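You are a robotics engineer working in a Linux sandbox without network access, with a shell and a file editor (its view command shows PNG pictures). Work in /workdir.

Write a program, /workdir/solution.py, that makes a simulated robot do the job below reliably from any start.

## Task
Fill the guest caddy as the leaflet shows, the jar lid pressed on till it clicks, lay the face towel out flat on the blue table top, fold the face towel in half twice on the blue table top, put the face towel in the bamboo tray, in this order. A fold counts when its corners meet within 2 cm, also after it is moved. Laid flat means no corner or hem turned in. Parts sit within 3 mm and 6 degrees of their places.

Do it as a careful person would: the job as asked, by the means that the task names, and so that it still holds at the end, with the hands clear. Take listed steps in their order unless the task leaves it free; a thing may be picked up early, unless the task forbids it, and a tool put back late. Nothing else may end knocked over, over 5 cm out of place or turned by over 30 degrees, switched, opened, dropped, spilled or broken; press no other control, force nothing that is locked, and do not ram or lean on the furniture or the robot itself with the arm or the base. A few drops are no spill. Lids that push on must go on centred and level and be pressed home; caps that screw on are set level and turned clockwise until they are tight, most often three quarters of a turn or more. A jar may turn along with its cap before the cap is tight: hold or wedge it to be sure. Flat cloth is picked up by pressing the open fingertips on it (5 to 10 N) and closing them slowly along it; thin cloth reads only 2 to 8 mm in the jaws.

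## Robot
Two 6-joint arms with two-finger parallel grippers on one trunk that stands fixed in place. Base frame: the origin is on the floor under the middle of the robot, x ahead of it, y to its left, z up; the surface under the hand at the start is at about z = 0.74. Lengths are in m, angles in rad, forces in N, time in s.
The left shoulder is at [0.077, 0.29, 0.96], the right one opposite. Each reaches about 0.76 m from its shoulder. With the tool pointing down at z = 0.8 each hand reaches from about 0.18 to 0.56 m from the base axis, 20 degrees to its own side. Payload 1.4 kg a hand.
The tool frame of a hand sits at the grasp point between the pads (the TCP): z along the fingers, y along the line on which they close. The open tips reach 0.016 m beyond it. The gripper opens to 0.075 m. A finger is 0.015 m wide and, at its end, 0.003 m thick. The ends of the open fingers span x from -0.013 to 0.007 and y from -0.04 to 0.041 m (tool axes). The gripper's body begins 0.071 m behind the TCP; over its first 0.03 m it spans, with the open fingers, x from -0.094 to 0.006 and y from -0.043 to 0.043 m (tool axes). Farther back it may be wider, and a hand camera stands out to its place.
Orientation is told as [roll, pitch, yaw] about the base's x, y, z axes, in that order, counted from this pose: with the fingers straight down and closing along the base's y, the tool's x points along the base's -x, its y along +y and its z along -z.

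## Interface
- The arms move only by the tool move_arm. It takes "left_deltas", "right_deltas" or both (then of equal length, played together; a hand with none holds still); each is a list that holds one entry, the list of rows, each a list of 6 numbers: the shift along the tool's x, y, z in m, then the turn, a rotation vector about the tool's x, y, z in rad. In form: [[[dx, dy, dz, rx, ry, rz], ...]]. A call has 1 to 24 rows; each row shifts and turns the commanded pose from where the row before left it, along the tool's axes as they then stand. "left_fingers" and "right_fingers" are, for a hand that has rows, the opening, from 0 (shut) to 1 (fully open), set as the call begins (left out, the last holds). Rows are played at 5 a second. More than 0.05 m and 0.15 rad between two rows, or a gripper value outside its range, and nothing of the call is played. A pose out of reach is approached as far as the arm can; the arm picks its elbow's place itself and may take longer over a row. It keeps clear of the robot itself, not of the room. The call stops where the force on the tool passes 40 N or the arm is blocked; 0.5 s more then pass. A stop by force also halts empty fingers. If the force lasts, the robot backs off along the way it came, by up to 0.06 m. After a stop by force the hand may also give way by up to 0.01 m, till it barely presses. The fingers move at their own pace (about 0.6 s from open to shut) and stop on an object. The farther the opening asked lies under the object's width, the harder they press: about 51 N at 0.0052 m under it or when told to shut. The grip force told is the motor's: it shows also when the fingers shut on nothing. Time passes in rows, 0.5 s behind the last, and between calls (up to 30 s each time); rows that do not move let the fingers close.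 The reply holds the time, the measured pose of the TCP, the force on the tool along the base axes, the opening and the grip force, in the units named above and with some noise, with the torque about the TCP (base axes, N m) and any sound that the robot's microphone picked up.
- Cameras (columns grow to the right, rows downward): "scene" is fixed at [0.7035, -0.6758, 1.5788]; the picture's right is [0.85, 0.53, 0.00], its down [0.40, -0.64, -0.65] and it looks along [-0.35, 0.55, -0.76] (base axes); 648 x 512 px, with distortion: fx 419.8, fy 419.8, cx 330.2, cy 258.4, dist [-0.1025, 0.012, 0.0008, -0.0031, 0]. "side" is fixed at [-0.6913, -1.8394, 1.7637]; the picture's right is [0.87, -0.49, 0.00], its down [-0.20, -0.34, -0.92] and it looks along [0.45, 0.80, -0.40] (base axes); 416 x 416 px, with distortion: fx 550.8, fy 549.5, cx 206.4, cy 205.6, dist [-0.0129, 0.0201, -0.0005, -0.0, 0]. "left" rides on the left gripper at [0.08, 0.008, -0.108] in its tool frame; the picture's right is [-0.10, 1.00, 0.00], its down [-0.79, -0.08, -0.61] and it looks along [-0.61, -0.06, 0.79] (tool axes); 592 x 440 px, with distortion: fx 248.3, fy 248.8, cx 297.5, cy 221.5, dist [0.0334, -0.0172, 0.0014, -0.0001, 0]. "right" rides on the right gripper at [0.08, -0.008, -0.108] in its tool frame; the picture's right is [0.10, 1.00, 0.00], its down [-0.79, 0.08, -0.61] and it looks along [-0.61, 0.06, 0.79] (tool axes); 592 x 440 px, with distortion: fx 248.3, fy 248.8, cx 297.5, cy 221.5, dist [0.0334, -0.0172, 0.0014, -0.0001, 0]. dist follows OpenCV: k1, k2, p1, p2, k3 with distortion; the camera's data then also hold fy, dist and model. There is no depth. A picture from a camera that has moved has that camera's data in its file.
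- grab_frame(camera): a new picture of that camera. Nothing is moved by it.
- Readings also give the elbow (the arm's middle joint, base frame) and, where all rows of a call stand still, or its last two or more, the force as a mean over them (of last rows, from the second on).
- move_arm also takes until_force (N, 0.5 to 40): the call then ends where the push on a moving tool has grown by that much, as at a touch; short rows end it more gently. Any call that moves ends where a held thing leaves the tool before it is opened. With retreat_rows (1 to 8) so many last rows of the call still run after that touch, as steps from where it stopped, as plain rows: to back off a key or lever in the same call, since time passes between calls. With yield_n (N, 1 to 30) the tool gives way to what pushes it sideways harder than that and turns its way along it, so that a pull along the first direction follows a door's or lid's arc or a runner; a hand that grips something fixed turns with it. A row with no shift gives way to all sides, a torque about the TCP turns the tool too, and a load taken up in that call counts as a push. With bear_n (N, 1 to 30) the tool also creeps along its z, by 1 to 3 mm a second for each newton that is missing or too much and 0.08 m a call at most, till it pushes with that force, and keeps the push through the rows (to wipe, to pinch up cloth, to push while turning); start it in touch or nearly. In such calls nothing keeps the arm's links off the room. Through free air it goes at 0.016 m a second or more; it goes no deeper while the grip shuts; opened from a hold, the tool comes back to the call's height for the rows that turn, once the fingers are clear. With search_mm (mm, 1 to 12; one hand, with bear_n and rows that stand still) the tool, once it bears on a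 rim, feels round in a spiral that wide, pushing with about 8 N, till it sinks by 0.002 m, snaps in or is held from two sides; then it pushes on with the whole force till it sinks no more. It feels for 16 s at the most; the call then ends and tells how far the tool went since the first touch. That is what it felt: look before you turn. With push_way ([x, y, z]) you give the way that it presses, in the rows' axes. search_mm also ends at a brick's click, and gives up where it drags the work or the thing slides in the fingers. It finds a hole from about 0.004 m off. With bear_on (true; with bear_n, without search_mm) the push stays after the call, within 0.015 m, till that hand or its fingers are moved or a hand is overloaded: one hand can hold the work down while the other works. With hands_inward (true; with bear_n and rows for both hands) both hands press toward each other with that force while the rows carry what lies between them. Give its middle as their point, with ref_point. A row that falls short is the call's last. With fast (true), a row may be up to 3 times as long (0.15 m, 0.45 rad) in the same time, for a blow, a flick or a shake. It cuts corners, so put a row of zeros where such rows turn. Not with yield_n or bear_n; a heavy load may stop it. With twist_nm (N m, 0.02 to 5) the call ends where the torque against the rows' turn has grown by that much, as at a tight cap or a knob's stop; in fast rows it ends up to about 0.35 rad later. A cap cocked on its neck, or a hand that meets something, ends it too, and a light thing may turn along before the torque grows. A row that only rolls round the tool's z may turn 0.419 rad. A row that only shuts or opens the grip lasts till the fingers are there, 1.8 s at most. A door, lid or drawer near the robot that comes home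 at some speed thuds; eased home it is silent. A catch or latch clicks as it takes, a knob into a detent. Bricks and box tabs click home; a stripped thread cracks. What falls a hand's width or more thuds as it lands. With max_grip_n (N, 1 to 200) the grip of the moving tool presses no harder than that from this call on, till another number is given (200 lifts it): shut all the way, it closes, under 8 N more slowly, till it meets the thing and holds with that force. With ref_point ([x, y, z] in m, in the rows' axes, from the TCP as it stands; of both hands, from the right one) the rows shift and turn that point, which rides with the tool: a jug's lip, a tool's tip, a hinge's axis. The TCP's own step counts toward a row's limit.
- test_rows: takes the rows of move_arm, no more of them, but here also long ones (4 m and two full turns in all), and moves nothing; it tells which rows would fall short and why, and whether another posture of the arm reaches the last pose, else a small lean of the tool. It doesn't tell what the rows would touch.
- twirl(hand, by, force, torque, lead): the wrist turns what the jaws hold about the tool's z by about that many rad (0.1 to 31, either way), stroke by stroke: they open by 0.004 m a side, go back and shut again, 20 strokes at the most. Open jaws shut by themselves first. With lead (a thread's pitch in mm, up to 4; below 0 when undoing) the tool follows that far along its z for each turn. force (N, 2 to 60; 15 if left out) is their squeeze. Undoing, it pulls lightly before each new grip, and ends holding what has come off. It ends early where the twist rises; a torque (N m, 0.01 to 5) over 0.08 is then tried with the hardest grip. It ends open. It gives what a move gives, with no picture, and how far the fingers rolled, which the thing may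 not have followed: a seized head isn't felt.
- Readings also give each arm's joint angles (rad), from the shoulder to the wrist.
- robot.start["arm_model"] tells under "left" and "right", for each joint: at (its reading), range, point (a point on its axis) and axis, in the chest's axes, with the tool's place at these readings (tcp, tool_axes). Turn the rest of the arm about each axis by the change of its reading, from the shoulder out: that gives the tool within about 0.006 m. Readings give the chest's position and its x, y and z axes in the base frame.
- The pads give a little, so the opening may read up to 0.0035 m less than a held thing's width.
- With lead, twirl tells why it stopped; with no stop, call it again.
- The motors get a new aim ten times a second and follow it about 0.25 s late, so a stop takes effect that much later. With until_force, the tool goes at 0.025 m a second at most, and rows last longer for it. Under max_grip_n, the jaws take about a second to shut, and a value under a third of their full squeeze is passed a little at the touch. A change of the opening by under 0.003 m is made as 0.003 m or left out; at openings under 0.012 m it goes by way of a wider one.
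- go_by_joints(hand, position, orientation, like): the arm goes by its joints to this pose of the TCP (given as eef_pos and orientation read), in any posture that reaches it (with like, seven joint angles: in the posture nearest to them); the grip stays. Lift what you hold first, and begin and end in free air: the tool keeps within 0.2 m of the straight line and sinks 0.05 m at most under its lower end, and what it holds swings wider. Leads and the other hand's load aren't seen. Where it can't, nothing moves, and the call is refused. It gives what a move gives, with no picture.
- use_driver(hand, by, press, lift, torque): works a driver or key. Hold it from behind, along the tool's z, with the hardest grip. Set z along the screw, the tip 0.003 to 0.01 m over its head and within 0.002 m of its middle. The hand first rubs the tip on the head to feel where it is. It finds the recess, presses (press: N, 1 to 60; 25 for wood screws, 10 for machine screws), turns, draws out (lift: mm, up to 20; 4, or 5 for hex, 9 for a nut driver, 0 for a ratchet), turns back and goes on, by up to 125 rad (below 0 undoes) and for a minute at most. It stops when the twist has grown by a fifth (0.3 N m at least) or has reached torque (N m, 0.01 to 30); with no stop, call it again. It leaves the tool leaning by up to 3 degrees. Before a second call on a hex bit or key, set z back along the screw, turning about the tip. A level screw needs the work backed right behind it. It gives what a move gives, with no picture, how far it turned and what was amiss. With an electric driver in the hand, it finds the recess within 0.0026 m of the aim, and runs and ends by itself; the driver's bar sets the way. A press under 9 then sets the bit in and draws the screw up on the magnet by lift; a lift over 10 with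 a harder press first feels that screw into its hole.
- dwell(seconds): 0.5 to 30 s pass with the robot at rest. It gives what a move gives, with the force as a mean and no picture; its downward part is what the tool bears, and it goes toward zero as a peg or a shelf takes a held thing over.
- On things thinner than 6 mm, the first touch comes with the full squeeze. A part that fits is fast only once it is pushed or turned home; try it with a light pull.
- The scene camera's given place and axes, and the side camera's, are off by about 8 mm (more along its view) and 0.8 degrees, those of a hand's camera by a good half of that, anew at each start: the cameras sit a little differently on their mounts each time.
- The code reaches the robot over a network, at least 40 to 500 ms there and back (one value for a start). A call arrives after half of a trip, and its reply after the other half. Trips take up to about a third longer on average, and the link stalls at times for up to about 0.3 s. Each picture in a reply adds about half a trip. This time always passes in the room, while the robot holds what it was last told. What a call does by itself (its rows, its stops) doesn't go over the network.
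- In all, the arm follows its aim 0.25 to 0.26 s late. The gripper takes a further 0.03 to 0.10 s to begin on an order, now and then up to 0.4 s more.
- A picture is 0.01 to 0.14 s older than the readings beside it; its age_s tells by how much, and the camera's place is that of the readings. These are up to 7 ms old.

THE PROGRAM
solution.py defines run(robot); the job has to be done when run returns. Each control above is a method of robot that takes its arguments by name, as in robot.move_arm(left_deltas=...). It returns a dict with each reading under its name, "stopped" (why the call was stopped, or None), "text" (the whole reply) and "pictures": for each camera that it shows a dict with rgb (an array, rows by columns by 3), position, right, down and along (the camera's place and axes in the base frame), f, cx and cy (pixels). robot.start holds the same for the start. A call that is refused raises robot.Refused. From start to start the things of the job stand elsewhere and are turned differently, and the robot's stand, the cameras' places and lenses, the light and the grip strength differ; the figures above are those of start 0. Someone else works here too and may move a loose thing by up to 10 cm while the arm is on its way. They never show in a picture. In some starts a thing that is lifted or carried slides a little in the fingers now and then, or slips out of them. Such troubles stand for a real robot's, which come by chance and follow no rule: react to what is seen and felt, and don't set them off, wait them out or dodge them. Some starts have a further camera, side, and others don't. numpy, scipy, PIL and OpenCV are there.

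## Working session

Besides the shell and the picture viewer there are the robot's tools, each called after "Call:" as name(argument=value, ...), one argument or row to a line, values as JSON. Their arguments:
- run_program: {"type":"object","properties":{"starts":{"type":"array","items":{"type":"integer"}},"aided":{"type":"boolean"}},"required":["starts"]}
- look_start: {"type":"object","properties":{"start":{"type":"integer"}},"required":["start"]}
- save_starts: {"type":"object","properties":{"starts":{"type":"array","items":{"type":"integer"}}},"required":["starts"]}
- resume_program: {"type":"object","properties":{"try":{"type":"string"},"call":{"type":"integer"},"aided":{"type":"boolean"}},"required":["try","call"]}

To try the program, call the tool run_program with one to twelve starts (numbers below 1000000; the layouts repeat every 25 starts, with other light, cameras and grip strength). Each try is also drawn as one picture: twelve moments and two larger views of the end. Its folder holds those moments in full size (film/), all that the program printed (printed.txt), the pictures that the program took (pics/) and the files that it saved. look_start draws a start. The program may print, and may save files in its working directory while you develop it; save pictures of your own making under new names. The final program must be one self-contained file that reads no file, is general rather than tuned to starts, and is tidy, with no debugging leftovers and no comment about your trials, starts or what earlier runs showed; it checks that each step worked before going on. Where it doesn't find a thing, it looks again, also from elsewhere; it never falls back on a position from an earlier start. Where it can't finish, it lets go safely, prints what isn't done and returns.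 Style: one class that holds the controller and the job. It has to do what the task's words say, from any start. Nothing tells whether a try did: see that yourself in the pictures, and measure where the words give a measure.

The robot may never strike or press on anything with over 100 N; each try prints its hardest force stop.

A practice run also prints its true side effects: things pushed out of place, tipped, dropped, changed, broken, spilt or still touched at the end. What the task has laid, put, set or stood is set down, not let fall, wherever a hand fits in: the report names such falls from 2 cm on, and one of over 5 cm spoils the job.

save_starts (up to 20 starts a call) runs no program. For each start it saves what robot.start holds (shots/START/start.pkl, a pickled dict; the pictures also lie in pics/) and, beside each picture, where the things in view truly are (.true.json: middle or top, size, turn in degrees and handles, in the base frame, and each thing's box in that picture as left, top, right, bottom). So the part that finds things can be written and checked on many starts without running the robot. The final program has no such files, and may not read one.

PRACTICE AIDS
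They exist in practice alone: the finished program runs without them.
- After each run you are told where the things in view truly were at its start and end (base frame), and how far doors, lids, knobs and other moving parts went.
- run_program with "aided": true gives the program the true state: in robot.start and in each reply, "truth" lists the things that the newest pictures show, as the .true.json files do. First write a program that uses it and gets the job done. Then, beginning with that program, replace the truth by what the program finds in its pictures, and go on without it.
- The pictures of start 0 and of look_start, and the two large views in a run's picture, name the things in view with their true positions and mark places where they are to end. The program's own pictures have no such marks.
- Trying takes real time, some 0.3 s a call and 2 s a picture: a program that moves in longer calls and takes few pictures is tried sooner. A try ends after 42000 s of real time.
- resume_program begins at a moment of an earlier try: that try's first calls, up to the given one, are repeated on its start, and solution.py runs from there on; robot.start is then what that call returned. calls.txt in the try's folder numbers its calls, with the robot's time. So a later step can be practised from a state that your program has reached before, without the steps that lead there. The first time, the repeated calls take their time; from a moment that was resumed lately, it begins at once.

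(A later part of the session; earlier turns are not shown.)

```bash
cd /workdir; cat src/55_move.py; cat dev/harness.py dev/spy.py | cut -c1-220
```

```text
    # ------------------------------------------------------------------------ moving

    def play(self, aims, fingers=None, **options):
        """Takes the hands' aims through lists of joint angles, one row each; tells of a stop."""
        aims = {hand: np.array([self.aims[hand], *angles]) for hand, angles in aims.items()}
        while True:
            rows = {hand: self.rows(hand, angles) for hand, angles in aims.items()}
            long = np.any([(norm(r[:, :3]) > 0.048) | (norm(r[:, 3:]) > 0.145)
                           for r in rows.values()], 0)
            if not long.any():
                break
            i = np.flatnonzero(long)
            aims = {hand: np.insert(q, i + 1, (q[i] + q[i + 1]) / 2, 0) for hand, q in aims.items()}
        for hand, opening in (fingers or {}).items():
            options[hand + "_fingers"] = float(np.clip(opening / OPENING, 0.0, 1.0))
        for first in range(0, len(long), 24):
            for hand in aims:
                options[hand + "_deltas"] = [rows[hand][first:first + 24].tolist()]
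            self.reading = self.robot.move_arm(**options)
            self.heard.append(self.reading.get("heard", ""))
            stop = self.reading["stopped"] or next(
                (key for key in self.reading if "out of reach" in key), None)
            for hand in aims:
                self.aims[hand] = aims[hand][:first + 25][-1]
                if stop or "bear_n" in options:
                    self.aims[hand] = self.angles(hand)
                    self.adrift.add(hand)
            if stop:
                break
        return stop

    def rows(self, hand, angles):
        poses = [forward(self.arms[hand], q)[:2] for q in angles]
        return np.array([[*(p2 - p1) @ axes1, *rotvec(axes1.T @ axes2)]
                         for (p1, axes1), (p2, axes2) in zip(poses, poses[1:])])

    def force(self, hand):
        return np.array(self.reading.get(hand + "_mean force", self.reading[hand + "_wrist_force"]))

    def route(self, hand, poses, counts):
        """Joint angles along even arcs round the shoulder through true poses, in so many steps."""
        arm, angles = self.true_arm(hand), [self.angles(hand)]
        for (p, axes), count in zip(poses, counts):
            begin, (end, miss) = angles[-1], reach(arm, p, axes, 0.02)
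            if miss > 0.004:
                raise Trouble(f"the {hand} hand cannot reach {np.round(p, 3)}")
            here, there = (forward(arm, q)[0] - arm.points[0] for q in (begin, end))
            swing = wrap(heading(there) - heading(here))
            for share in np.arange(1, count + 1) / count:
                q = begin + share * (end - begin)
                offset = yawed(share * swing) @ (here + share * (there @ yawed(swing) - here))
                angles.append(inverse(arm, arm.points[0] + offset, forward(arm, q)[1], q, 0.02)[0])
        return np.array(angles)

    def routes(self, paths, step):
        """Routes of equal length for hands that move together."""
        counts = []
        for hand, poses in paths.items():
            stops = [self.pose(hand), *poses]
            counts.append([max(1.0, norm(p2 - p1) / step, norm(rotvec(axes2 @ axes1.T)) / 0.12)
                           for (p1, axes1), (p2, axes2) in zip(stops, stops[1:])])
        counts = np.ceil(np.max(counts, 0) - 1e-3).astype(int)
        return {hand: self.route(hand, poses, counts) for hand, poses in paths.items()}

    def lead(self, hand, angles):
        """How far the aim has to be ahead of the joints, for their friction, at each of the angles.
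        It begins with how far it is ahead now."""
        most = self.lag[hand]
        leads = [np.clip(self.aims[hand] - self.sag[hand] - angles[0], -most, most)]
        for step in np.diff(angles, axis=0):
            leads.append(np.clip(leads[-1] + 4 * step, -most, most))
        return np.array(leads)

    def move(self, paths, step=0.035, press=0.0, rest=0, **options):
        """Moves hands through their lists of true poses.

        With press they then push down with that force; rest adds rows that stand still.
        """
        routes, leads, aims = self.routes(paths, step), {}, {}
        for hand, angles in routes.items():
            leads[hand] = self.lead(hand, angles)
            aims[hand] = list(angles + self.sag[hand] + leads[hand])[1:]
            if press:
                push = self.give(hand, angles[-1], -press * UP)
                aims[hand] += [aims[hand][-1] + push * share for share in (0.34, 0.67, 1.0)]
            aims[hand] += aims[hand][-1:] * rest
        stop = self.play(aims, **options)
        if not stop and not press and "bear_n" not in options:
            for hand, angles in routes.items():
                self.learn_joints(hand, angles, leads[hand][-1])
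        return stop

    def learn_joints(self, hand, angles, lead):
        """Learns from where a free move has ended how the joints sag and lag; or, after a stop,
        where the robot's aim lies."""
        short = angles[-1] - self.angles(hand)
        if hand in self.adrift:
            self.aims[hand] = self.aims[hand] - short
            self.adrift.remove(hand)
            return
        sliding = (np.abs(lead) > 0.95 * self.lag[hand]) & (np.abs(angles[-1] - angles[0]) > 0.01)
        short = np.clip(short, -0.01, 0.01) * sliding
        self.sag[hand] = self.sag[hand] + 0.2 * short
        self.lag[hand] = np.clip(self.lag[hand] + 0.1 * short * np.sign(lead), 0.5 * LAG, 1.6 * LAG)

    def give(self, hand, q, force):
        """How far the aim has to lie beyond the joints for the tool to push with a force."""
        tcp, _, *joints = forward(self.arms[hand], q)
        return force @ jacobian(tcp, *joints)[3:] / STIFFNESS

    def settle(self, hand, pose, within=0.001, tries=3):
        """Nudges a free hand till its readings put it at the pose."""
        for _ in range(tries):
            p, axes = self.pose(hand)
            if norm((pose[0] - p) * [1, 1, 0.5]) < within and norm(rotvec(pose[1] @ axes.T)) < 0.02:
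                break
            q = self.angles(hand)
            wanted = inverse(self.true_arm(hand), *pose, q)[0]
            before, after = self.lead(hand, [q, wanted])
            change = wanted - q + 0.7 * (after - before)
            self.play({hand: [self.aims[hand] + share * change for share in (0.7, 1.0, 1.0)]})

    def go(self, hand, *poses, opening=None, **options):
        fingers = None if opening is None else {hand: opening}
        return self.move({hand: poses}, fingers=fingers, **options)

    def grip(self, openings, rows=3, **options):
        """Opens or shuts fingers while the hands stand still."""
        return self.play({hand: [self.aims[hand]] * rows for hand in openings}, openings, **options)


# ============================================================================ DEV HARNESS
import pickle, time, traceback, inspect
np.set_printoptions(precision=3, suppress=True, linewidth=200)
_LOG = open('log.txt', 'w')
_T = [0.0, 0]; EXTRA = {}
def log(*a):
    print('[%d %.0f]' % (_T[1], _T[0]), *a, file=_LOG, flush=True)
class Tap:
    def __init__(s, robot):
        s.r = robot; s.start = robot.start; s.Refused = robot.Refused; s.calls = []; s.truth = robot.start.get('truth')
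    def __getattr__(s, name):
        f = getattr(s.r, name)
        def call(**kw):
            t0 = time.process_time()
            r = f(**kw)
            _T[1] += 1; _T[0] = r.get('time_s', _T[0])
            if r.get('truth'): s.truth = r['truth']
            rr = dict(r)
            if r.get('pictures'):
                rr['pictures'] = {c: {**p, 'rgb': cv2.imencode('.png', np.ascontiguousarray(p['rgb']))[1]} for c, p in r['pictures'].items()}
            s.calls.append((name, kw, rr))
            if r.get('stopped'): log('STOP', r['stopped'])
            for line in r['text'].split('\n'):
                if 'heard' in line or 'first touch' in line or 'out of reach' in line: log('TEXT', line[:300])
            return r
        return call
    def thing(s, name):
        return next((t for t in s.truth or [] if t['name'] == name), None)
def tapped(main):
    def run(robot):
        tap = Tap(robot)
        try:
            main(tap)
        except Exception:
            log(traceback.format_exc()); print(traceback.format_exc()[-90:])
        pickle.dump(dict(start=robot.start, calls=tap.calls, **EXTRA), open('log.pkl', 'wb'))
    return run

TRUE_NAME = dict(dish='soap dish', soap='guest soap', jar='balm jar', lid='jar lid', bottle='lotion bottle', mug='tooth mug', caddy='guest caddy', tray='bamboo tray')
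def mm(v): return np.round(np.asarray(v) * 1000, 1).tolist()
def true_of(J, name):
    t = next((t for t in J.robot.truth or [] if t['name'] == TRUE_NAME[name] and 'centre' in t), None)
    return t and (np.array([*t['centre'][:2], t['foot_top_z'][0]]), np.radians(t['yaw'] + 90), t['tilt'])
def versus(J, name):
    t, th = true_of(J, name), J.things.get(name)
    if not t or not th: return f'{name} none'
    per = SHAPES[name].period
    return f"{name} {mm(th.p - t[0])}" + (' %.1fdeg' % np.degrees(wrap(heading(th.axes[:, 0]) - t[1], min(per, np.pi))) if per else '')
def in_seat(J, name):
    t, c = true_of(J, name), true_of(J, 'caddy')
    if not t or not c: return 'no truth'
    return f"T {mm((t[0] - c[0]) @ yawed(c[1]) - [0, SEATS[name][0], SEATS[name][1]])} yaw {np.degrees(wrap(t[1] - c[1], np.pi)):.0f} tilt {t[2]}"
def spy(name, say):
    if not hasattr(GuestCaddyJob, name): return
    f = getattr(GuestCaddyJob, name)
    def g(self, *a, **k):
        try: r = f(self, *a, **k)
        except Trouble as e:
            if not getattr(e, 'told', 0): log('TROUBLE in', name, e); e.told = 1
            raise
        try: s = say(self, r, *a, **k)
        except Exception as e: s = 'spy error %r' % e
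        if s is not None: log(name, s)
        return r
    setattr(GuestCaddyJob, name, g)
def short(r): return r and {k: np.round(v, 3).tolist() for k, v in vars(r).items() if isinstance(v, (float, int, np.floating))}
FIT = [None]
_fc = fit_closely
def fit_closely(*a, **k):
    FIT[:] = _fc(*a, **k), FIT[0]; return FIT[0]
SETTLE = [0, 0]
_settle = GuestCaddyJob.settle
def settle(J, h, pose, *a, **k):
    SETTLE[:] = _T[1], mm(J.pose(h)[0] - pose[0]); return _settle(J, h, pose, *a, **k)
GuestCaddyJob.settle = settle
def fitted(): return f'share {FIT[0].share:.2f} n {FIT[0].count}'
spy('find', lambda J, r, names, *a, **k: [versus(J, n) for n in J.things] + [J.table_front])
spy('see_part', lambda J, r, views, n, *a: f'{n} ' + ('%.2f z%.3f' % (J.things[n].score, J.things[n].p[2]) + ' LYING' * int(lies(n, J.things[n])) if r else 'NOT FOUND'))
spy('fit_part', lambda J, r, v, n, *a: f'{versus(J, n)} {fitted()} tilt {np.degrees(tilt_of(J.things[n].axes)):.0f} {v.landmarks}')
spy('plan_hold', lambda J, r, n, *a, **k: f'{n} {r and (HOLDS[n].grips + HOLDS[n].righting).index(r.grip)} {short(r)}' if inspect.stack()[2].function == 'approach' else None)
spy('see_held', lambda J, r, v, n: f'{n} ' + ' '.join(f"{'*' * int(norm(v.tcp + v.tool @ J.held[n].p - f.p) < 1e-6)}{f.share:.2f}/{f.count} {np.round(np.r_[f.twist[:3] @ v.tool, f.twist[3:] @ v.tool][[1, 3, 5]] * 1000).a
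spy('settle', lambda J, r, h, pose, *a, **k: f'tries {_T[1] - SETTLE[0]} err {mm(J.pose(h)[0] - pose[0])} from {SETTLE[1]} ' + ''.join(in_seat(J, n) for n in J.held) if len(J.seated) < 6 and 'dish' in J.things else None)
spy('grip', lambda J, r, o, *a, **k: [(J.reading[h + '_opening'], J.reading[h + '_finger_force']) for h in o] if len(J.seated) < 6 else None)
spy('go', lambda J, r, h, *p, **k: f"press {k['press']} err {mm(J.pose(h)[0] - p[-1][0])} F {J.force(h)} " + ''.join(in_seat(J, n) for n in J.held) if k.get('press') else None)
spy('goes_home', lambda J, r, n, *a: f'{n} {r}')
spy('set_down', lambda J, r, n, *a: f'{versus(J, n)}')
spy('make_room', lambda J, r, n, *a: f'{n} {r}')
spy('move', lambda J, r, paths, *a, **k: ('carry ' + str([np.round(p * 1000).astype(int).tolist() for p, _ in paths['left']])) if J.held and inspect.stack()[2].function == 'travel' and len(paths['left']) > 1 else None)
for _n in ('travel', 'pick', 'approach', 'stand_up', 'insert', 'free_hand'): spy(_n, lambda J, r, *a, **k: None)
spy('check_seated', lambda J, r, n: f'DONE {n} {in_seat(J, n)} est {mm((J.things[n].p - J.seat(n).p) @ J.seat(n).axes)} {versus(J, "caddy")}')
_free = GuestCaddyJob.free_hand
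def free_hand(J):
    if J.held or getattr(J, 'last_free', None) == len(J.seated):
        J.robot.grab_frame(camera='scene'); log('SCENE', [(t['name'].split()[-1], mm(t['centre']), t['tilt']) for t in J.robot.truth or [] if t['name'] in TRUE_NAME.values() and 'centre' in t])
    J.last_free = len(J.seated)
    return _free(J)
GuestCaddyJob.free_hand = free_hand
STATES = {}
_look = GuestCaddyJob.look
def look(self, hand):
    STATES[_T[1] + 1] = pickle.dumps({k: v for k, v in vars(self).items() if k not in ('robot', 'arms') and k != 'reading'} | {'reading': {k: v for k, v in self.reading.items() if k not in ('pictures', 'text')}})
    pickle.dump(STATES, open('states.pkl', 'wb'))
    return _look(self, hand)
GuestCaddyJob.look = look
```

View /workdir/dev/view/a.png

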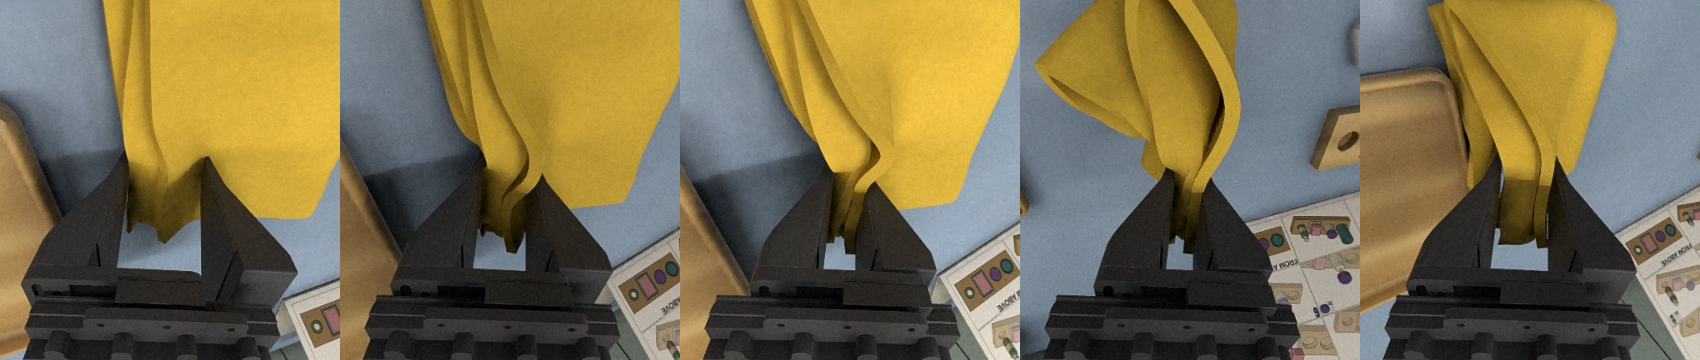

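```bash
cd /workdir; sed -n '/def fold_again/,$p' dev/src_057/70_towel.py | sed -n '28,140p'; cat dev/do1.txt dev/do2.txt dev/do3.txt; cat src/57_plan.py
```

```text
        hand, corner = "right", corners_of(corners)[i]
        for wipes in range(4):
            spot = self.spot(hand, [corner], at(corner.xy + 0.045 * corner.inward, level + 0.008),
                             heading(corners[i + 1] - corners[i]) - np.pi / 2, (0.0, 0.2), 0.0,
                             but=["tray"])
            if spot is None:
                break
            view = self.sight({hand: spot}, partial(square_corner, z=level + 0.002), OPENING)
            corner = spot.corners[0]
            gap = top_corner(view, corner, level + 0.009) - corner.xy
            if norm(gap) < 0.013 + 0.002 * wipes:
                return
            if wipes < 3:
                spot.tip = spot.tip + at(gap, 0.0)
                self.press_on({hand: pose_of(spot)}, 0.003, force, 0.012)
                p, axes = self.pose(hand)
                self.settle(hand, (p - at(gap - 0.004 * unit(gap), 0.0), axes), 0.003)
                self.go(hand, raised(self.pose(hand), 0.03), step=0.01)
        raise Trouble("the towel's corners do not meet")

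    def lift_folded(self, quarter, opening=0.056, roll=0.43, depth=0.04, *more):
        """Lifts the folded towel by its open side.  Gives how far from the edges of its free corner
        the fingers hold it, and the hand's pitch."""
        hand, left = "right", leftwards(quarter)
        spot = self.edge_spot(quarter[2], left, turned_left(left), roll, opening)
        bite, beside = self.scoop(spot, left, 4, opening, depth, *more) @ np.array([left, turned_left(left)]).T
        self.carry({hand: [self.tip(hand) + at(far * left, height) for far, height in
                           ((0.02, 0.06), (0.07, 0.16 - bite), (0.09, 0.2 - bite))]},
                   {hand: np.array([*spot.attitude[:2], 0.22])}, 0.015)
        return bite, beside, spot.attitude[1]

    def put_in_tray(self, quarter, square):
        """Draws the folded towel out in the tray, its open side towards the robot."""
        hand, above = "right", self.things["tray"].p + [-0.07, 0.0, 0.22]
        self.neaten(quarter, 2, QUARTER.level)
        self.travel({hand: self.lifted(hand, (above, tool_axes(0.0, 0.1)), 0.0)}, OPENING)
        if "tray" not in self.look(hand).landmarks:
            del self.things["tray"]
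            self.find(["tray"], [hand])
        bite, beside, pitch = self.lift_folded(quarter)
        tray, hanging = self.things["tray"], 0.15 - bite
        ahead = yawed(wrap(heading(tray.axes[:, 0]), np.pi / 2))[:2, 0]
        end = tray.p[:2] + (bite - 0.084) * ahead + (beside - 0.074) * turned_left(ahead)

        def lead(stations, roll, step, **options):
            self.carry({hand: [at(end + share * hanging * ahead, TABLE + height)
                               for share, height in stations]},
                       {hand: np.array([heading(ahead) - np.pi / 2, pitch, roll])}, step, **options)

        lead([(1.12, hanging + 0.06)], 0.3, 0.02, rest=3)
        lead([(1.12, hanging + 0.03), (0.87, 0.92 * hanging), (0.38, 0.48 * hanging), (0.13, 0.035),
              (0.0, 0.027)], 0.5, 0.012)
        self.let_slip({hand: -(bite + 0.002) * ahead})
        return tray.p[:2] + 0.085 * np.array([[-1, 1], [-1, -1], [1, -1], [1, 1]])

    def in_place(self, cloth, lie, slack):
        """Whether the towel is in the tray when stored, and else wholly on the table."""
        off = self.off_tray(cloth.points)
        if lie is STORED:
            return off.max() < 0.003 + slack
        overhang = (self.table_front or 0.0) - cloth.points[:, 0].min()
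        return max(overhang - 0.005, -off.min()) < 4 * slack + 0.01 * (lie is not FLAT)

    def do_towel(self):
        """Looks after each step whether the towel lies as it should.  A step that has left it as it
        was is tried again; where it has come to lie otherwise, all begins anew."""
        steps = (self.fold_once, self.fold_again, self.put_in_tray)
        square = self.towel_place()
        points, done, tries = square + [0.04, 0.0], 0, 0
        for look in range(60):
            lie, slack = (FLAT, HALF, QUARTER, STORED)[done], 0.0002 * max(look - 25, 0)
            try:
                cloth = self.see_towel(points, lie.level)
                points, corners = cloth.points[::20], neat_corners(cloth, lie, slack)
                if corners is not None and self.in_place(cloth, lie, slack) and tries < 4:
                    tries, self.tried = tries + 1, []
                    if lie is STORED:
                        return self.neaten(corners, 1, lie.level)
                    points = steps[done](corners, square)
                    done, tries = done + 1, 0
                    continue
                points = square = self.towel_place()
                done, tries = 0, 0
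                if lie is FLAT:
                    self.spread_out(cloth, square)
                else:   # by the corner at which its layers are free
                    self.shake_out(cloth, square, cloth.middle + [0.1 if lie is STORED else -0.1, 0.1],
                                   DEEP)
            except Trouble as trouble:
                print("Towel:", trouble)
                self.put_cloth_down(square)
        raise Trouble("the towel is not folded and in the tray")
global MISMATCH
MISMATCH=1.0
SPLIT[0]=[(0,2),(2,4),(4,7),(7,8),(8,None)]
_m=GuestCaddyJob.mismatch
def m(J,*a,_m=_m):
    r=_m(J,*a); log("MISMATCH",im(r)); stack(J,"seen"); return r
GuestCaddyJob.mismatch=m
GuestCaddyJob.lift_folded=functools.partialmethod(GuestCaddyJob.lift_folded,opening=.056,roll=.27,depth=.036)
p=J.put_in_tray(q,None)
AX[:]=[0,1],[1,0]; ORDER[1]=J.things["tray"].p[:2]-.1; stack(J,"tray")
q=quadrangle(J.see_towel(p,STORED.level)).corners; J.mismatch(q,1,STORED.level)
SPLIT[0]=[(0,2),(2,3),(3,None)]
J.tuck_in(q); q=quadrangle(J.see_towel(p,STORED.level)).corners; J.mismatch(q,1,STORED.level)
m=q.mean(0); J.stroke(q,[at(m,TABLE+FIRM),at(m+[.115,.02],TABLE+FIRM)]); stack(J,"slid")
q=again(J,q+[.11,.02])
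with suppress(Trouble): by_near(J,q,.06,.43,.04)
q=again(J,q)
by_near(J,q,.056,.33,.036,into=J.things["tray"].p[:2])
J.see_towel(J.things["tray"].p[:2]+.17*SQUARE,STORED.level)
global MISMATCH
_m=GuestCaddyJob.free_corner
def m(J,*a,_m=_m):
    r=_m(J,*a); log("GAP",im(r[1]),im(norm(r[1])),"corner",im(r[0])); stack(J,"seen"); return r
GuestCaddyJob.free_corner=m
_s=GuestCaddyJob.stroke
def s(J,*a,_s=_s):
    _s(J,*a); stack(J,"stroked")
GuestCaddyJob.stroke=s
AX[:]=[-1,0],[0,1]
MISMATCH=1.0
p=J.put_in_tray(q,None)
MISMATCH=.012
ORDER[1]=J.things["tray"].p[:2]+[.1,-.1]; stack(J,"tray")
for _ in range(3):
    q=quadrangle(J.see_towel(p,STORED.level)).corners
    if not J.tuck_in(q): break

    # ------------------------------------------------------------------------ choosing poses

    def solids(self, *but):
        return [solid_of(name, thing) for name, thing in self.things.items()
                if name not in but and name not in self.held] + [self.leaflet] * bool(self.leaflet)

    def reaches(self, hand, *poses, opening=OPENING):
        """Whether the arm takes these poses with something to spare."""
        arm = self.true_arm(hand)
        for p, axes in poses:
            if norm(p - 0.22 * axes[:, 2] - arm.points[1]) > 0.56:
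                return False
            q, miss = reach(arm, p, axes, 0.08)
            if (miss > 5e-4 or body_gap(self.arms[hand], q, opening) < 0.0
                    or inverse(arm, p + 0.012 * unit(p - arm.points[1]), axes, q, 0.08)[1] > 5e-4):
                return False
        return True

    def room(self, hand, pose, opening, rise, solids):
        """The gap that a hand keeps on its way down to a pose; -1 where it cannot get there."""
        poses = [raised(pose, height) for height in {0.0, rise / 2, rise}]
        least = min(gaps(hand_points(*pose, opening), solids).min() for pose in poses)
        return least if least > 0 and self.reaches(hand, *poses, opening=opening) else -1.0

    def apart(self, poses, opening=OPENING):
        return arms_gap(self.arms, {hand: reach(self.true_arm(hand), *poses[hand])[0]
                                    for hand in HANDS}, opening)

    def bearing(self, hand, p):
        return heading(at(p, 0.0) - self.arms[hand].points[0])

    def lifted(self, hand, pose, level):
        """The pose raised to a level, and drawn in or out as far as the arm needs for that."""
        p, axes = pose
        inward = unit(at(self.arms[hand].points[0] - p, 0.0))
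        for pull in sorted(np.arange(-0.08, 0.2, 0.02), key=abs):
            high = at(p, max(p[2], level)) + pull * inward, axes
            if self.reaches(hand, high):
                return high
        return pose

    def leeway(self, paths, opening):
        """By how much moving hands keep farther from things than they should; below 0 if not."""
        routes = self.routes(paths, 0.02)
        arms = {hand: self.true_arm(hand) for hand in HANDS}
        angles, solids, table = {hand: self.angles(hand) for hand in HANDS}, self.solids(), []
        solids += [self.heap] * bool(self.heap) + [TOP] * bool(self.held)
        for stage in zip(*routes.values()):
            angles.update(zip(routes, stage))
            row = [[arms_gap(self.arms, angles, opening) + 0.01]]
            for hand in routes:
                p, axes, joints, _ = forward(arms[hand], angles[hand])
                points = [hand_points(p, axes, opening)] + [
                    (np.vstack(SHAPES[name].bodies) @ grip.axes.T + grip.p) @ axes.T + p
                    for name, grip in self.held.items() if grip.hand == hand]
                row += [[body_gap(self.arms[hand], angles[hand], opening) + 0.01],
                        gaps(np.vstack(points), solids), gaps(joints[3:], solids) - 0.04]
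            table.append(np.concatenate(row))
        wanted = np.minimum(0.02, np.minimum(table[0], table[-1]) - 0.004)
        return (np.array(table) - wanted).min()

    def ways(self, goals):
        """Paths to the goals, the lowest first; a part is rather carried round things than over."""
        yield {hand: [goal] for hand, goal in goals.items()}
        if self.held and list(goals) == ["left"]:
            (p, axes), (end, end_axes) = self.pose("left"), goals["left"]
            aside = at(turned_left(unit((end - p)[:2])), 0.0)
            for shift, share in product((0.0, 0.05, -0.05, 0.1, -0.1), (0.7, 0.5, 0.3, 0.0)):
                spot = p + share * (end - p) + shift * aside
                turned = rot(share * rotvec(end_axes @ axes.T)) @ axes
                via = [(at(spot, z), turned) for z in (p[2], max(p[2], end[2]))]
                if spot[0] > self.near_edge() + 0.03 and self.reaches("left", *via):
                    yield {"left": [*via, goals["left"]]}
        for level in np.arange(0.8, 1.01, 0.02) if self.held else (0.82, 0.86, 0.9, 0.95, 1.0):
            yield {hand: [self.lifted(hand, pose, level) for pose in (self.pose(hand), goal)] + [goal]
                   for hand, goal in goals.items()}

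    def near_edge(self):
        return max(self.table_front or 0.0, STAND.half[0] - 0.02)

    def travel(self, goals, opening=None):
        """Takes hands to their poses by the lowest way that is clear."""
        fingers = None if opening is None else dict.fromkeys(goals, opening)
        width = opening or max(self.reading[hand + "_opening"] for hand in goals)
        for _ in range(2):
            ways = []
            for paths in self.ways(goals):
                ways.append((self.leeway(paths, width), paths))
                if ways[-1][0] >= 0:
                    break
            leeway, paths = max(ways, key=lambda way: way[0])
            if leeway < -0.012 and len(goals) > 1:
                self.park("left")
                self.travel({"right": goals["right"]}, opening)
                return self.travel({"left": goals["left"]}, opening)
            if leeway < -0.012:
                raise Trouble("no clear way for the " + " and ".join(goals) + " hand")
            stop = self.move(paths, 0.02 if self.held else 0.035, fingers=fingers)
            if not stop or all(norm(self.pose(hand)[0] - goals[hand][0]) < 0.012 for hand in goals):
                return
            if "out of reach" not in stop:
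                break
        raise Trouble(stop)

    def vantage(self, hand, points):
        """A pose from which the hand's camera shows most of the points, steeply and from near."""
        place, camera = self.cameras[hand]
        shoulder = self.arms[hand].points[0]
        facing, poses, costs = self.bearing(hand, points.mean(0)), [], []
        spots = np.array([at(shoulder + far * yawed(facing + swing)[:, 0], z) for far, swing, z in product(
            np.arange(0.2, 0.56, 0.04), (-0.6, -0.3, 0.0, 0.3, 0.6), (0.92, 0.96, 1.0, 1.04, 1.08))])
        for yaw, pitch in product(np.arange(-1.6, 1.61, 0.4), (-0.15, 0.0, 0.15, 0.3, 0.45)):
            axes = tool_axes(facing + yaw, pitch)
            eyes = spots + axes @ place
            rays = points - eyes[:, None]
            x, y, depth = np.moveaxis(rays @ axes @ camera.T, -1, 0)
            x, y = np.abs(x) / np.maximum(depth, 0.01), y / np.maximum(depth, 0.01)
            shown = (x < 1.1) & (np.abs(y) < 0.82) & ((y < -0.15) | (x > np.minimum(0.55 + 0.75 * y, 0.8)))
            cost = 3 * (1 - shown.mean(1)) + (norm(rays[..., :2]) / -rays[..., 2]).mean(1) \
                + norm(rays).mean(1)
            poses += [(spot, axes) for spot in spots]
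            costs += list(np.where(eyes[:, 0] > STAND.half[0] + 0.01, cost, np.inf))
        return next(poses[i] for i in np.argsort(costs)
                    if self.room(hand, poses[i], OPENING, 0.0, self.solids()) > 0.025)

    def rest_pose(self, hand):
        return np.array([0.29, SIDE[hand] * 0.42, 0.99]), tool_axes(SIDE[hand] * 0.3, 0.05)

    def park(self, *hands):
        """Takes empty hands out to their own sides."""
        goals = {hand: self.rest_pose(hand) for hand in hands
                 if norm(self.pose(hand)[0] - self.rest_pose(hand)[0]) > 0.03}
        if goals:
            if arms_gap(self.arms, {hand: self.angles(hand) for hand in HANDS}, OPENING) < 0.025:
                self.move({hand: [self.lifted(hand, (p + [0.0, SIDE[hand] * 0.03, 0.02], axes), 0.0)]
                           for hand in HANDS for p, axes in [self.pose(hand)]}, step=0.015)
            self.travel(goals, OPENING)
```

```bash
cd /workdir/dev; python - <<'E'
s=open('x27r.py').read()
s=s.replace("def main(robot):", '''def shot(J): SHOTS.append(J.robot.grab_frame(camera='right')['pictures']['right']['rgb']); cv2.imwrite('shots.png', np.vstack([np.hstack([s[40:400:2, 130:470:2, ::-1] for s in (SHOTS + [SHOTS[0] * 0] * 8)[i:i + 8]]) for i in range(0, len(SHOTS), 8)]))
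def release(J, way, opening, low, path=((.02, .004), (.04, .02), (.05, .06))):
    h = 'right'; t = at(J.tip(h)[:2], TABLE + low); att = {h: J.attitude(h)}
    J.carry({h: [t]}, att, .01, fingers={h: opening}, rest=2); stack(J, 'open'); shot(J)
    J.carry({h: [t + at(f * way, z) for f, z in path]}, att, .009); stack(J, 'free'); shot(J)
def carry4(J, q, spot, bite, beside, length, into=None, roll=.5, low=.022):
    hand, left = 'right', leftwards(q); hanging = 0.15 - length
    J.carry({hand: [J.tip(hand) + at(far * left, height) for far, height in ((0.02, 0.06), (0.07, 0.16 - length), (0.09, 0.2 - length))]},
            {hand: np.array([*spot.attitude[:2], 0.22])}, 0.015, rest=3); stack(J, 'hang')
    end, ahead, floor = q[2] + length * left + beside * turned_left(left), left, 0
    if into is not None:
        ahead = J.tray_ways()[0]; end = into + (length - 0.08) * ahead + (beside - 0.074) * turned_left(ahead); floor = .005
        AX[:] = turned_left(ahead), ahead; ORDER[1] = into - .1 * ahead - .1 * turned_left(ahead)
    def lead(stations, roll, step, **options):
        J.carry({hand: [at(end + share * hanging * ahead, TABLE + height - .005 + floor) for share, height in stations]}, {hand: np.array([heading(ahead) - np.pi / 2, spot.attitude[1], roll])}, step, **options)
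    lead([(1.12, hanging + 0.06)], .3, .02, rest=3)
    lead([(1.12, hanging + 0.03), (0.87, 0.92 * hanging), (0.38, 0.48 * hanging), (0.13, 0.035), (0.0, low + .005)], roll, 0.012); stack(J, 'laid'); shot(J)
    return -ahead
def main(robot):''')
open('x27r.py','w').write(s)
E
cat > do5.txt <<'E'
left=leftwards(q)
staged(J,q,[(.07,.19),(.045,.31),(.028,.52)],pics=False)
release(J,-left,.055,.02)
q=again(J,q)
release(J,carry4(J,q,*staged(J,q,[(.07,.19),(.045,.31),(.028,.52),(0,.52)],pics=False),.045),.055,.022)
q=again(J,q)
release(J,carry4(J,q,*staged(J,q,[(.06,.22),(.035,.39),(0,.45)],pics=False),.038,into=J.things["tray"].p[:2]),.05,.027)
E
./rr.sh do5.txt
```

```text
17:13:37
```

Call:
resume_program(
  try="056_start301",
  call=88,
  aided=true,
)

```text
start 301: the program ran to its end; ended at 253 s after 72 calls; force stops 0; side effects: none; picture: runs/067_start301/film.png
truly, at the start (base frame, m): tooth mug middle [0.414, 0.314, 0.782], turned -97.0 degrees; balm jar middle [0.301, 0.327, 0.767], turned -106.0 degrees; soap dish middle [0.385, 0.088, 0.753], turned -152.0 degrees; lotion bottle middle [0.445, 0.168, 0.784], turned -90.0 degrees; guest soap middle [0.39, 0.394, 0.751], turned -112.0 degrees; jar lid middle [0.341, 0.194, 0.747], turned -49.0 degrees; face towel middle [0.511, -0.2, 0.762], its own corners [[0.58, -0.107, 0.743], [0.553, -0.245, 0.743], [0.546, -0.296, 0.744], [0.394, -0.121, 0.749]], 31% lying open; blue table top top [0.63, -0.12, 0.74], turned -90.0 degrees; bamboo tray top [0.455, -0.47, 0.745], turned -90.0 degrees; guest caddy middle [0.53, 0.19, 0.751], turned -90.0 degrees; bamboo tray middle [0.455, -0.47, 0.751], turned -90.0 degrees
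truly, at the end (base frame, m): tooth mug middle [0.414, 0.314, 0.782], turned -97.0 degrees; balm jar middle [0.301, 0.327, 0.767], turned -106.0 degrees; soap dish middle [0.385, 0.088, 0.753], turned -152.0 degrees; lotion bottle middle [0.445, 0.168, 0.784], turned -90.0 degrees; guest soap middle [0.39, 0.394, 0.751], turned -112.0 degrees; jar lid middle [0.341, 0.194, 0.747], turned -49.0 degrees; face towel middle [0.458, -0.48, 0.759], its own corners [[0.364, -0.52, 0.753], [0.375, -0.527, 0.753], [0.383, -0.522, 0.748], [0.384, -0.526, 0.771]], 26% lying open; blue table top top [0.63, -0.12, 0.74], turned -90.0 degrees; bamboo tray top [0.455, -0.47, 0.745], turned -90.0 degrees; bamboo tray middle [0.455, -0.47, 0.751], turned -90.0 degrees; guest caddy middle [0.53, 0.19, 0.751], turned -90.0 degrees
```

```bash
cd /workdir; dev/last.sh; cp runs/067_start301/shots.png dev/view/a.png
```

```text
17:18:03
runs/067_start301
[90 0] start    w 24 f [0,-3,7,8] o [0,-2,-19,5] z [3,9,25,25] tip [79,62,202] j 74.8 F [4.0,-1.0,-1.0]
[90 0] corner [2,-16]
[97 176] down     w 26 f [0,-3,7,9] o [0,-2,-20,6] z [3,9,24,27] tip [51,6,7] j 69.7 F [0.0,1.0,9.0]
[99 178] st45     w 16 f [4,3,10,11] o [-7,-7,-10,6] z [3,9,26,36] tip [53,16,7] j 42.5 F [-1.0,0.0,5.0]
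[101 179] st28     w 15 f [7,7,11,16] o [0,0,1,12] z [3,13,27,49] tip [54,24,7] j 26.9 F [-3.0,1.0,7.0]
[103 181] open     w 20 f [6,2,10,8] o [4,6,-4,15] z [3,9,26,36] tip [57,27,18] j 54.7 F [0.0,1.0,-3.0]
[106 184] free     w 23 f [3,-1,8,6] o [5,5,-9,13] z [3,8,16,25] tip [54,-25,80] j 54.7 F [-0.0,-0.0,-3.0]
[110 187] look [[438,-326,756],[449,-313,748],[445,-313,743],[443,-304,765]] open 0.27 near [15,4,4,9] wide 23 [74.5,74.8] []
[110 187] see_towel neat [2,3] seen 1.00 area 0.0223 [[308,-167],[300,-309],[445,-325],[461,-167]] sides [142,146,159,153] missing [6,2,6,4] misfit 5 
[116 195] down     w 23 f [3,-1,8,8] o [5,5,-9,14] z [3,9,16,28] tip [51,14,7] j 69.7 F [-1.0,1.0,9.0]
[118 196] st45     w 23 f [5,2,10,12] o [0,6,-4,19] z [3,13,15,44] tip [52,23,8] j 43.5 F [-0.0,0.0,4.0]
[120 198] st28     w 14 f [8,5,9,14] o [13,12,10,23] z [2,17,12,50] tip [53,30,8] j 28.2 F [-2.0,0.0,7.0]
[122 200] st0      w 11 f [6,3,10,14] o [29,25,22,21] z [2,14,18,48] tip [54,35,9] j 14.6 F [-0.0,-3.0,7.0]
[124 204] hang     w 12 f [14,10,18,22] o [122,120,119,122] z [158,171,177,205] tip [59,127,165] j 12.6 F [-1.0,-1.0,-2.0]
[127 210] laid     w 15 f [10,7,15,19] o [30,23,21,18] z [12,24,31,59] tip [58,32,21] j 12.6 F [-3.0,2.0,2.0]
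[130 212] open     w 11 f [10,8,13,14] o [8,5,-1,10] z [3,14,18,45] tip [58,31,21] j 54.7 F [1.0,0.0,-1.0]
[133 215] free     w 21 f [9,7,13,13] o [-5,-7,-18,3] z [3,9,9,27] tip [57,-17,81] j 54.7 F [2.0,0.0,-2.0]
[137 219] look [[432,-334,749],[439,-324,749],[437,-322,743],[435,-313,767]] open 0.26 near [12,3,3,9] wide 21 [74.5,74.8] []
[137 219] see_towel neat [2,3] seen 1.00 area 0.0218 [[318,-162],[292,-304],[434,-333],[463,-179]] sides [145,145,157,146] missing [7,3,4,3] misfit 5 
[144 230] down     w 22 f [8,7,13,16] o [-5,-7,-18,4] z [3,9,12,27] tip [58,4,7] j 59.5 F [2.0,0.0,10.0]
[146 232] st35     w 18 f [17,16,19,28] o [-7,-7,-12,4] z [5,16,20,40] tip [59,13,6] j 33.3 F [-2.0,-0.0,6.0]
[148 234] st0      w 14 f [21,20,20,33] o [15,6,9,12] z [16,19,29,45] tip [60,24,11] j 9.9 F [-1.0,-1.0,8.0]
[150 238] hang     w 16 f [20,20,19,33] o [106,99,104,109] z [178,184,194,209] tip [57,116,173] j 8.8 F [-0.0,-1.0,-2.0]
[153 247] laid     w 15 f [43,41,41,55] o [57,48,49,48] z [20,38,48,64] tip [80,61,31] j 8.5 F [2.0,0.0,0.0]
[156 249] open     w 15 f [49,43,40,42] o [35,31,29,44] z [17,26,36,54] tip [81,58,27] j 50.0 F [-1.0,1.0,2.0]
[159 252] free     w 21 f [49,44,51,45] o [30,22,11,31] z [8,13,13,31] tip [80,10,87] j 50.0 F [1.0,-0.0,-2.0]
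```

View /workdir/dev/view/a.png

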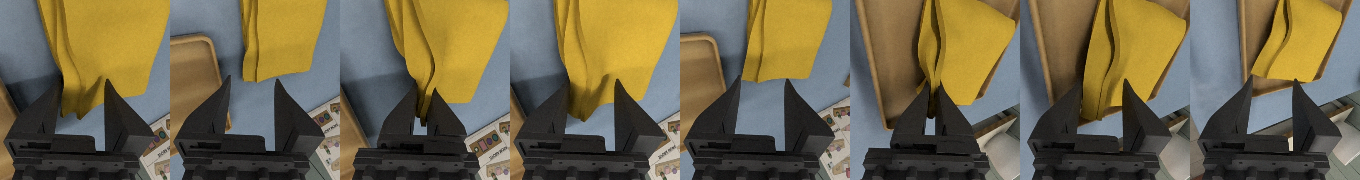

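```bash
cd /workdir/dev; cat e2.py; python e2.py 057 2>&1 | tail -50
```

```text
from t_ev import *
rows=[]
for r in events(*sys.argv[1:]):
    st=r['steps']; k=[x for x in st if x.startswith('s')]
    if not k or wide(r['c0'])>40: continue
    c0=st['n'][0] if 'n' in st else r['c0']
    e=st['end'][0]; j=[st[x][1] for x in st if x[0] in 'sc']
    # axes after the move
    A=r['A']
    if 'tray' in r.get('kind','') or e[:,1].mean()<c0[:,1].mean()-120: A=np.array([[0,1],[1,0]])
    rows.append((float(j[0]),'%-9s'%r['name'],show(c0,r['A'])[:31],'->',show(e,A),'j',' '.join(j[:4]),r['var'][:18],r['bite']))
for x in sorted(rows): print(*x[1:])
7_390:402 w29 f -4,-13, -2 o  0, -5, 22 z -> w28 f -2, -9, -1 o  1, -7, 19 z  5, 10, 21 j 74.5 E0.5 
7_390:545 w29 f -1, -6,  3 o  0,-10, 16 z -> w29 f -1, -5,  2 o  1, -5, 22 z  6, 10, 23 j 74.5 D0.5 
7_365:123 w25 f-12,-21,-22 o  3,-13,  8 z -> w28 f-12,-25,-26 o  6,-10, 11 z  0,  3, 13 j 74.6 D0.5 
7_365:219 w29 f-11,-19,-28 o  0,-11,  7 z -> w22 f -8,-14,-21 o  2,-12,  5 z  1,  2, 17 j 74.6 B0.8 
7_351:359 w22 f -9, -2,  8 o  0,  0, 12 z -> w22 f -9, -2,  8 o  0,  0, 12 z  5, 23, 31 j 74.7 D0.8 
7_381:181 w23 f -1, -8, -3 o -2, -8, 14 z -> w23 f -1, -8, -3 o -2, -8, 14 z  6, 13, 19 j 74.7 C0.5 
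7_381:237 w20 f -3, -9, -9 o -2, -7, 13 z -> w20 f -3, -9, -9 o -2, -7, 13 z  5, 21, 18 j 74.7 C0.5 
7_381:288 w20 f -3,-10, -6 o -1, -7, 12 z -> w20 f -3,-10, -6 o -1, -7, 12 z  6, 20, 18 j 74.7 E0.8 
7_381:450 w20 f -1,-11, -5 o  0, -8, 10 z -> w20 f  0, -7, -1 o -2, -8, 10 z  6, 21, 18 j 74.7 D0.8 
7_406:108 w23 f -8,-14,-17 o -4, -3, 16 z -> w23 f -8,-14,-17 o -4, -3, 16 z  9, 37, 34 j 74.7 A0.5 
7_406:225 w18 f -2, -5, -4 o-13,-14,  3 z -> w18 f -2, -5, -4 o-13,-14,  3 z  8, 42, 37 j 74.7 C0.8 
7_406:268 w19 f  0, -3, -1 o-13,-16,  2 z -> w19 f  0, -3, -1 o-13,-16,  2 z  6, 40, 37 j 74.7 A0.5 
7_406:322 w19 f -1, -4, -1 o-13,-16,  2 z -> w35 f -3,  0, -7 o-14,-27,  7 z  2, 31, 28 j 74.7 E0.5 
7_365:151 w28 f-11,-22,-27 o  2,-12,  9 z -> w28 f -8,-20,-26 o  2, -9, 11 z  2,  1, 16 j 74.8 E0.5 
7_365:412 w37 f -3,  7,-28 o-13,-26,-17 z -> w95 f-14,  3,  7 o 41, 78, 95 z  5,  5,  5 j 74.8 8.6 7.7 6.6 A0.5 [29, 54]
7_426:285 w19 f-12, -9,-12 o  2,  0, 14 z -> w19 f-12, -9,-12 o  2,  0, 14 z  3, 13, 32 j 74.8 C0.5 
7_390:337 w26 f -3,-10,  3 o  3, -4, 18 z -> w31 f -2,-11,  4 o  2, -1, 25 z  5, 10, 22 j 74.9 D0.8 
7_390:470 w28 f -3, -8, -4 o  0, -9, 18 z -> w27 f -1, -3, -1 o  0,-12, 14 z  6, 10, 23 j 74.9 C0.5 
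7_401:258 w22 f -7, -5,  5 o  0, -1, 17 z -> w22 f -7, -5,  5 o  0, -1, 17 z  8, 22, 23 j 74.9 D0.8 
7_401:317 w14 f -6,  0,  1 o  0, -6,  6 z -> w14 f -6,  0,  1 o  0, -6,  6 z  9, 32, 30 j 74.9 E0.8 
7_221:434 w38 f -9,-18,-13 o  2, 12, 35 z -> w30 f -8,-17,-25 o -2, -1, 16 z  7, 29, 26 j 75.0  
7_351:425 w22 f -7,-18,-11 o  0,-12,  3 z -> w22 f -7,-18,-11 o  0,-12,  3 z  3, 38, 38 j 75.0 D0.8 
7_351:486 w21 f -7,-18,-11 o  1,-10,  3 z -> w21 f -7,-18,-11 o  1,-10,  3 z  3, 41, 41 j 75.0 C0.5 
7_365:283 w27 f-10,-13,-27 o -1,-16,  0 z -> w26 f-11,-13,-26 o -1,-13, -2 z  2,  2, 18 j 75.0 B0.8 
7_365:344 w26 f-10,-18,-24 o  4, -5, 10 z -> w37 f-13,-24,-22 o  0,-12, 24 z  2,  0, 15 j 75.0 D0.5 
7_381:118 w25 f -4, -9,  0 o -3,-12, 11 z -> w22 f -1, -7, -3 o -2, -8, 14 z  6, 13, 19 j 75.0 E0.5 
7_381:340 w20 f -3,-10, -5 o -1, -6, 12 z -> w20 f -2,-10, -6 o -1, -8, 10 z  7, 20, 18 j 75.0 C0.5 
7_381:397 w20 f -2,-11, -5 o -1, -7, 11 z -> w20 f -1,-10, -5 o  0, -9, 10 z  7, 20, 18 j 75.0 A0.8 
7_381:501 w20 f  0, -8,  0 o -2, -8, 10 z -> w18 f  0, -7, -2 o -2, -9,  8 z  6, 22, 20 j 75.0 A0.8 
7_406:171 w21 f -4, -5,-11 o-12,-19,  1 z -> w21 f -4, -5,-11 o-12,-19,  1 z  9, 41, 41 j 75.0 C0.5 
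7_406:380 w35 f -6, -6, -6 o-13,-26,  9 z -> w34 f -5, -2, -5 o -2,-21, 12 z  7, 42, 35 j 75.0 E0.5 
7_406:410 w34 f -6, -3, -4 o -1,-21, 12 z -> w34 f -6, -3, -4 o -1,-21, 12 z  7, 42, 35 j 75.0 C0.5 
7_406:424 w34 f -6, -3, -4 o -1,-21, 12 z -> w34 f -6, -3, -4 o -1,-21, 12 z  7, 42, 35 j 75.0 C0.8 
7_406:569 w33 f -9,-11, -7 o  4, 10, 32 z -> w34 f-10,-13,-17 o  1,  7, 29 z  5, 10, 17 j 75.0  
7_426:338 w11 f-10, -7, -5 o  4, -2,  1 z -> w11 f-10, -7, -5 o  4, -2,  1 z  7, 16, 43 j 75.1 B0.8 
7_426:360 w11 f -9, -7, -5 o  5, -1,  1 z -> w11 f -9, -7, -5 o  5, -1,  1 z  7, 16, 43 j 75.1 B0.8 
7_426:372 w11 f -9, -7, -5 o  5, -1,  1 z -> w11 f -9, -7, -5 o  5, -1,  1 z  7, 16, 43 j 75.1 D0.5 
7_426:384 w11 f -9, -7, -5 o  5, -1,  1 z -> w11 f -9, -7, -5 o  5, -1,  1 z  7, 16, 43 j 75.1 C0.5 
7_426:528 w15 f-12, -6,  0 o  4,  0, 13 z -> w15 f-12, -6,  0 o  4,  0, 13 z  6, 10, 35 j 75.1 C0.5 
```

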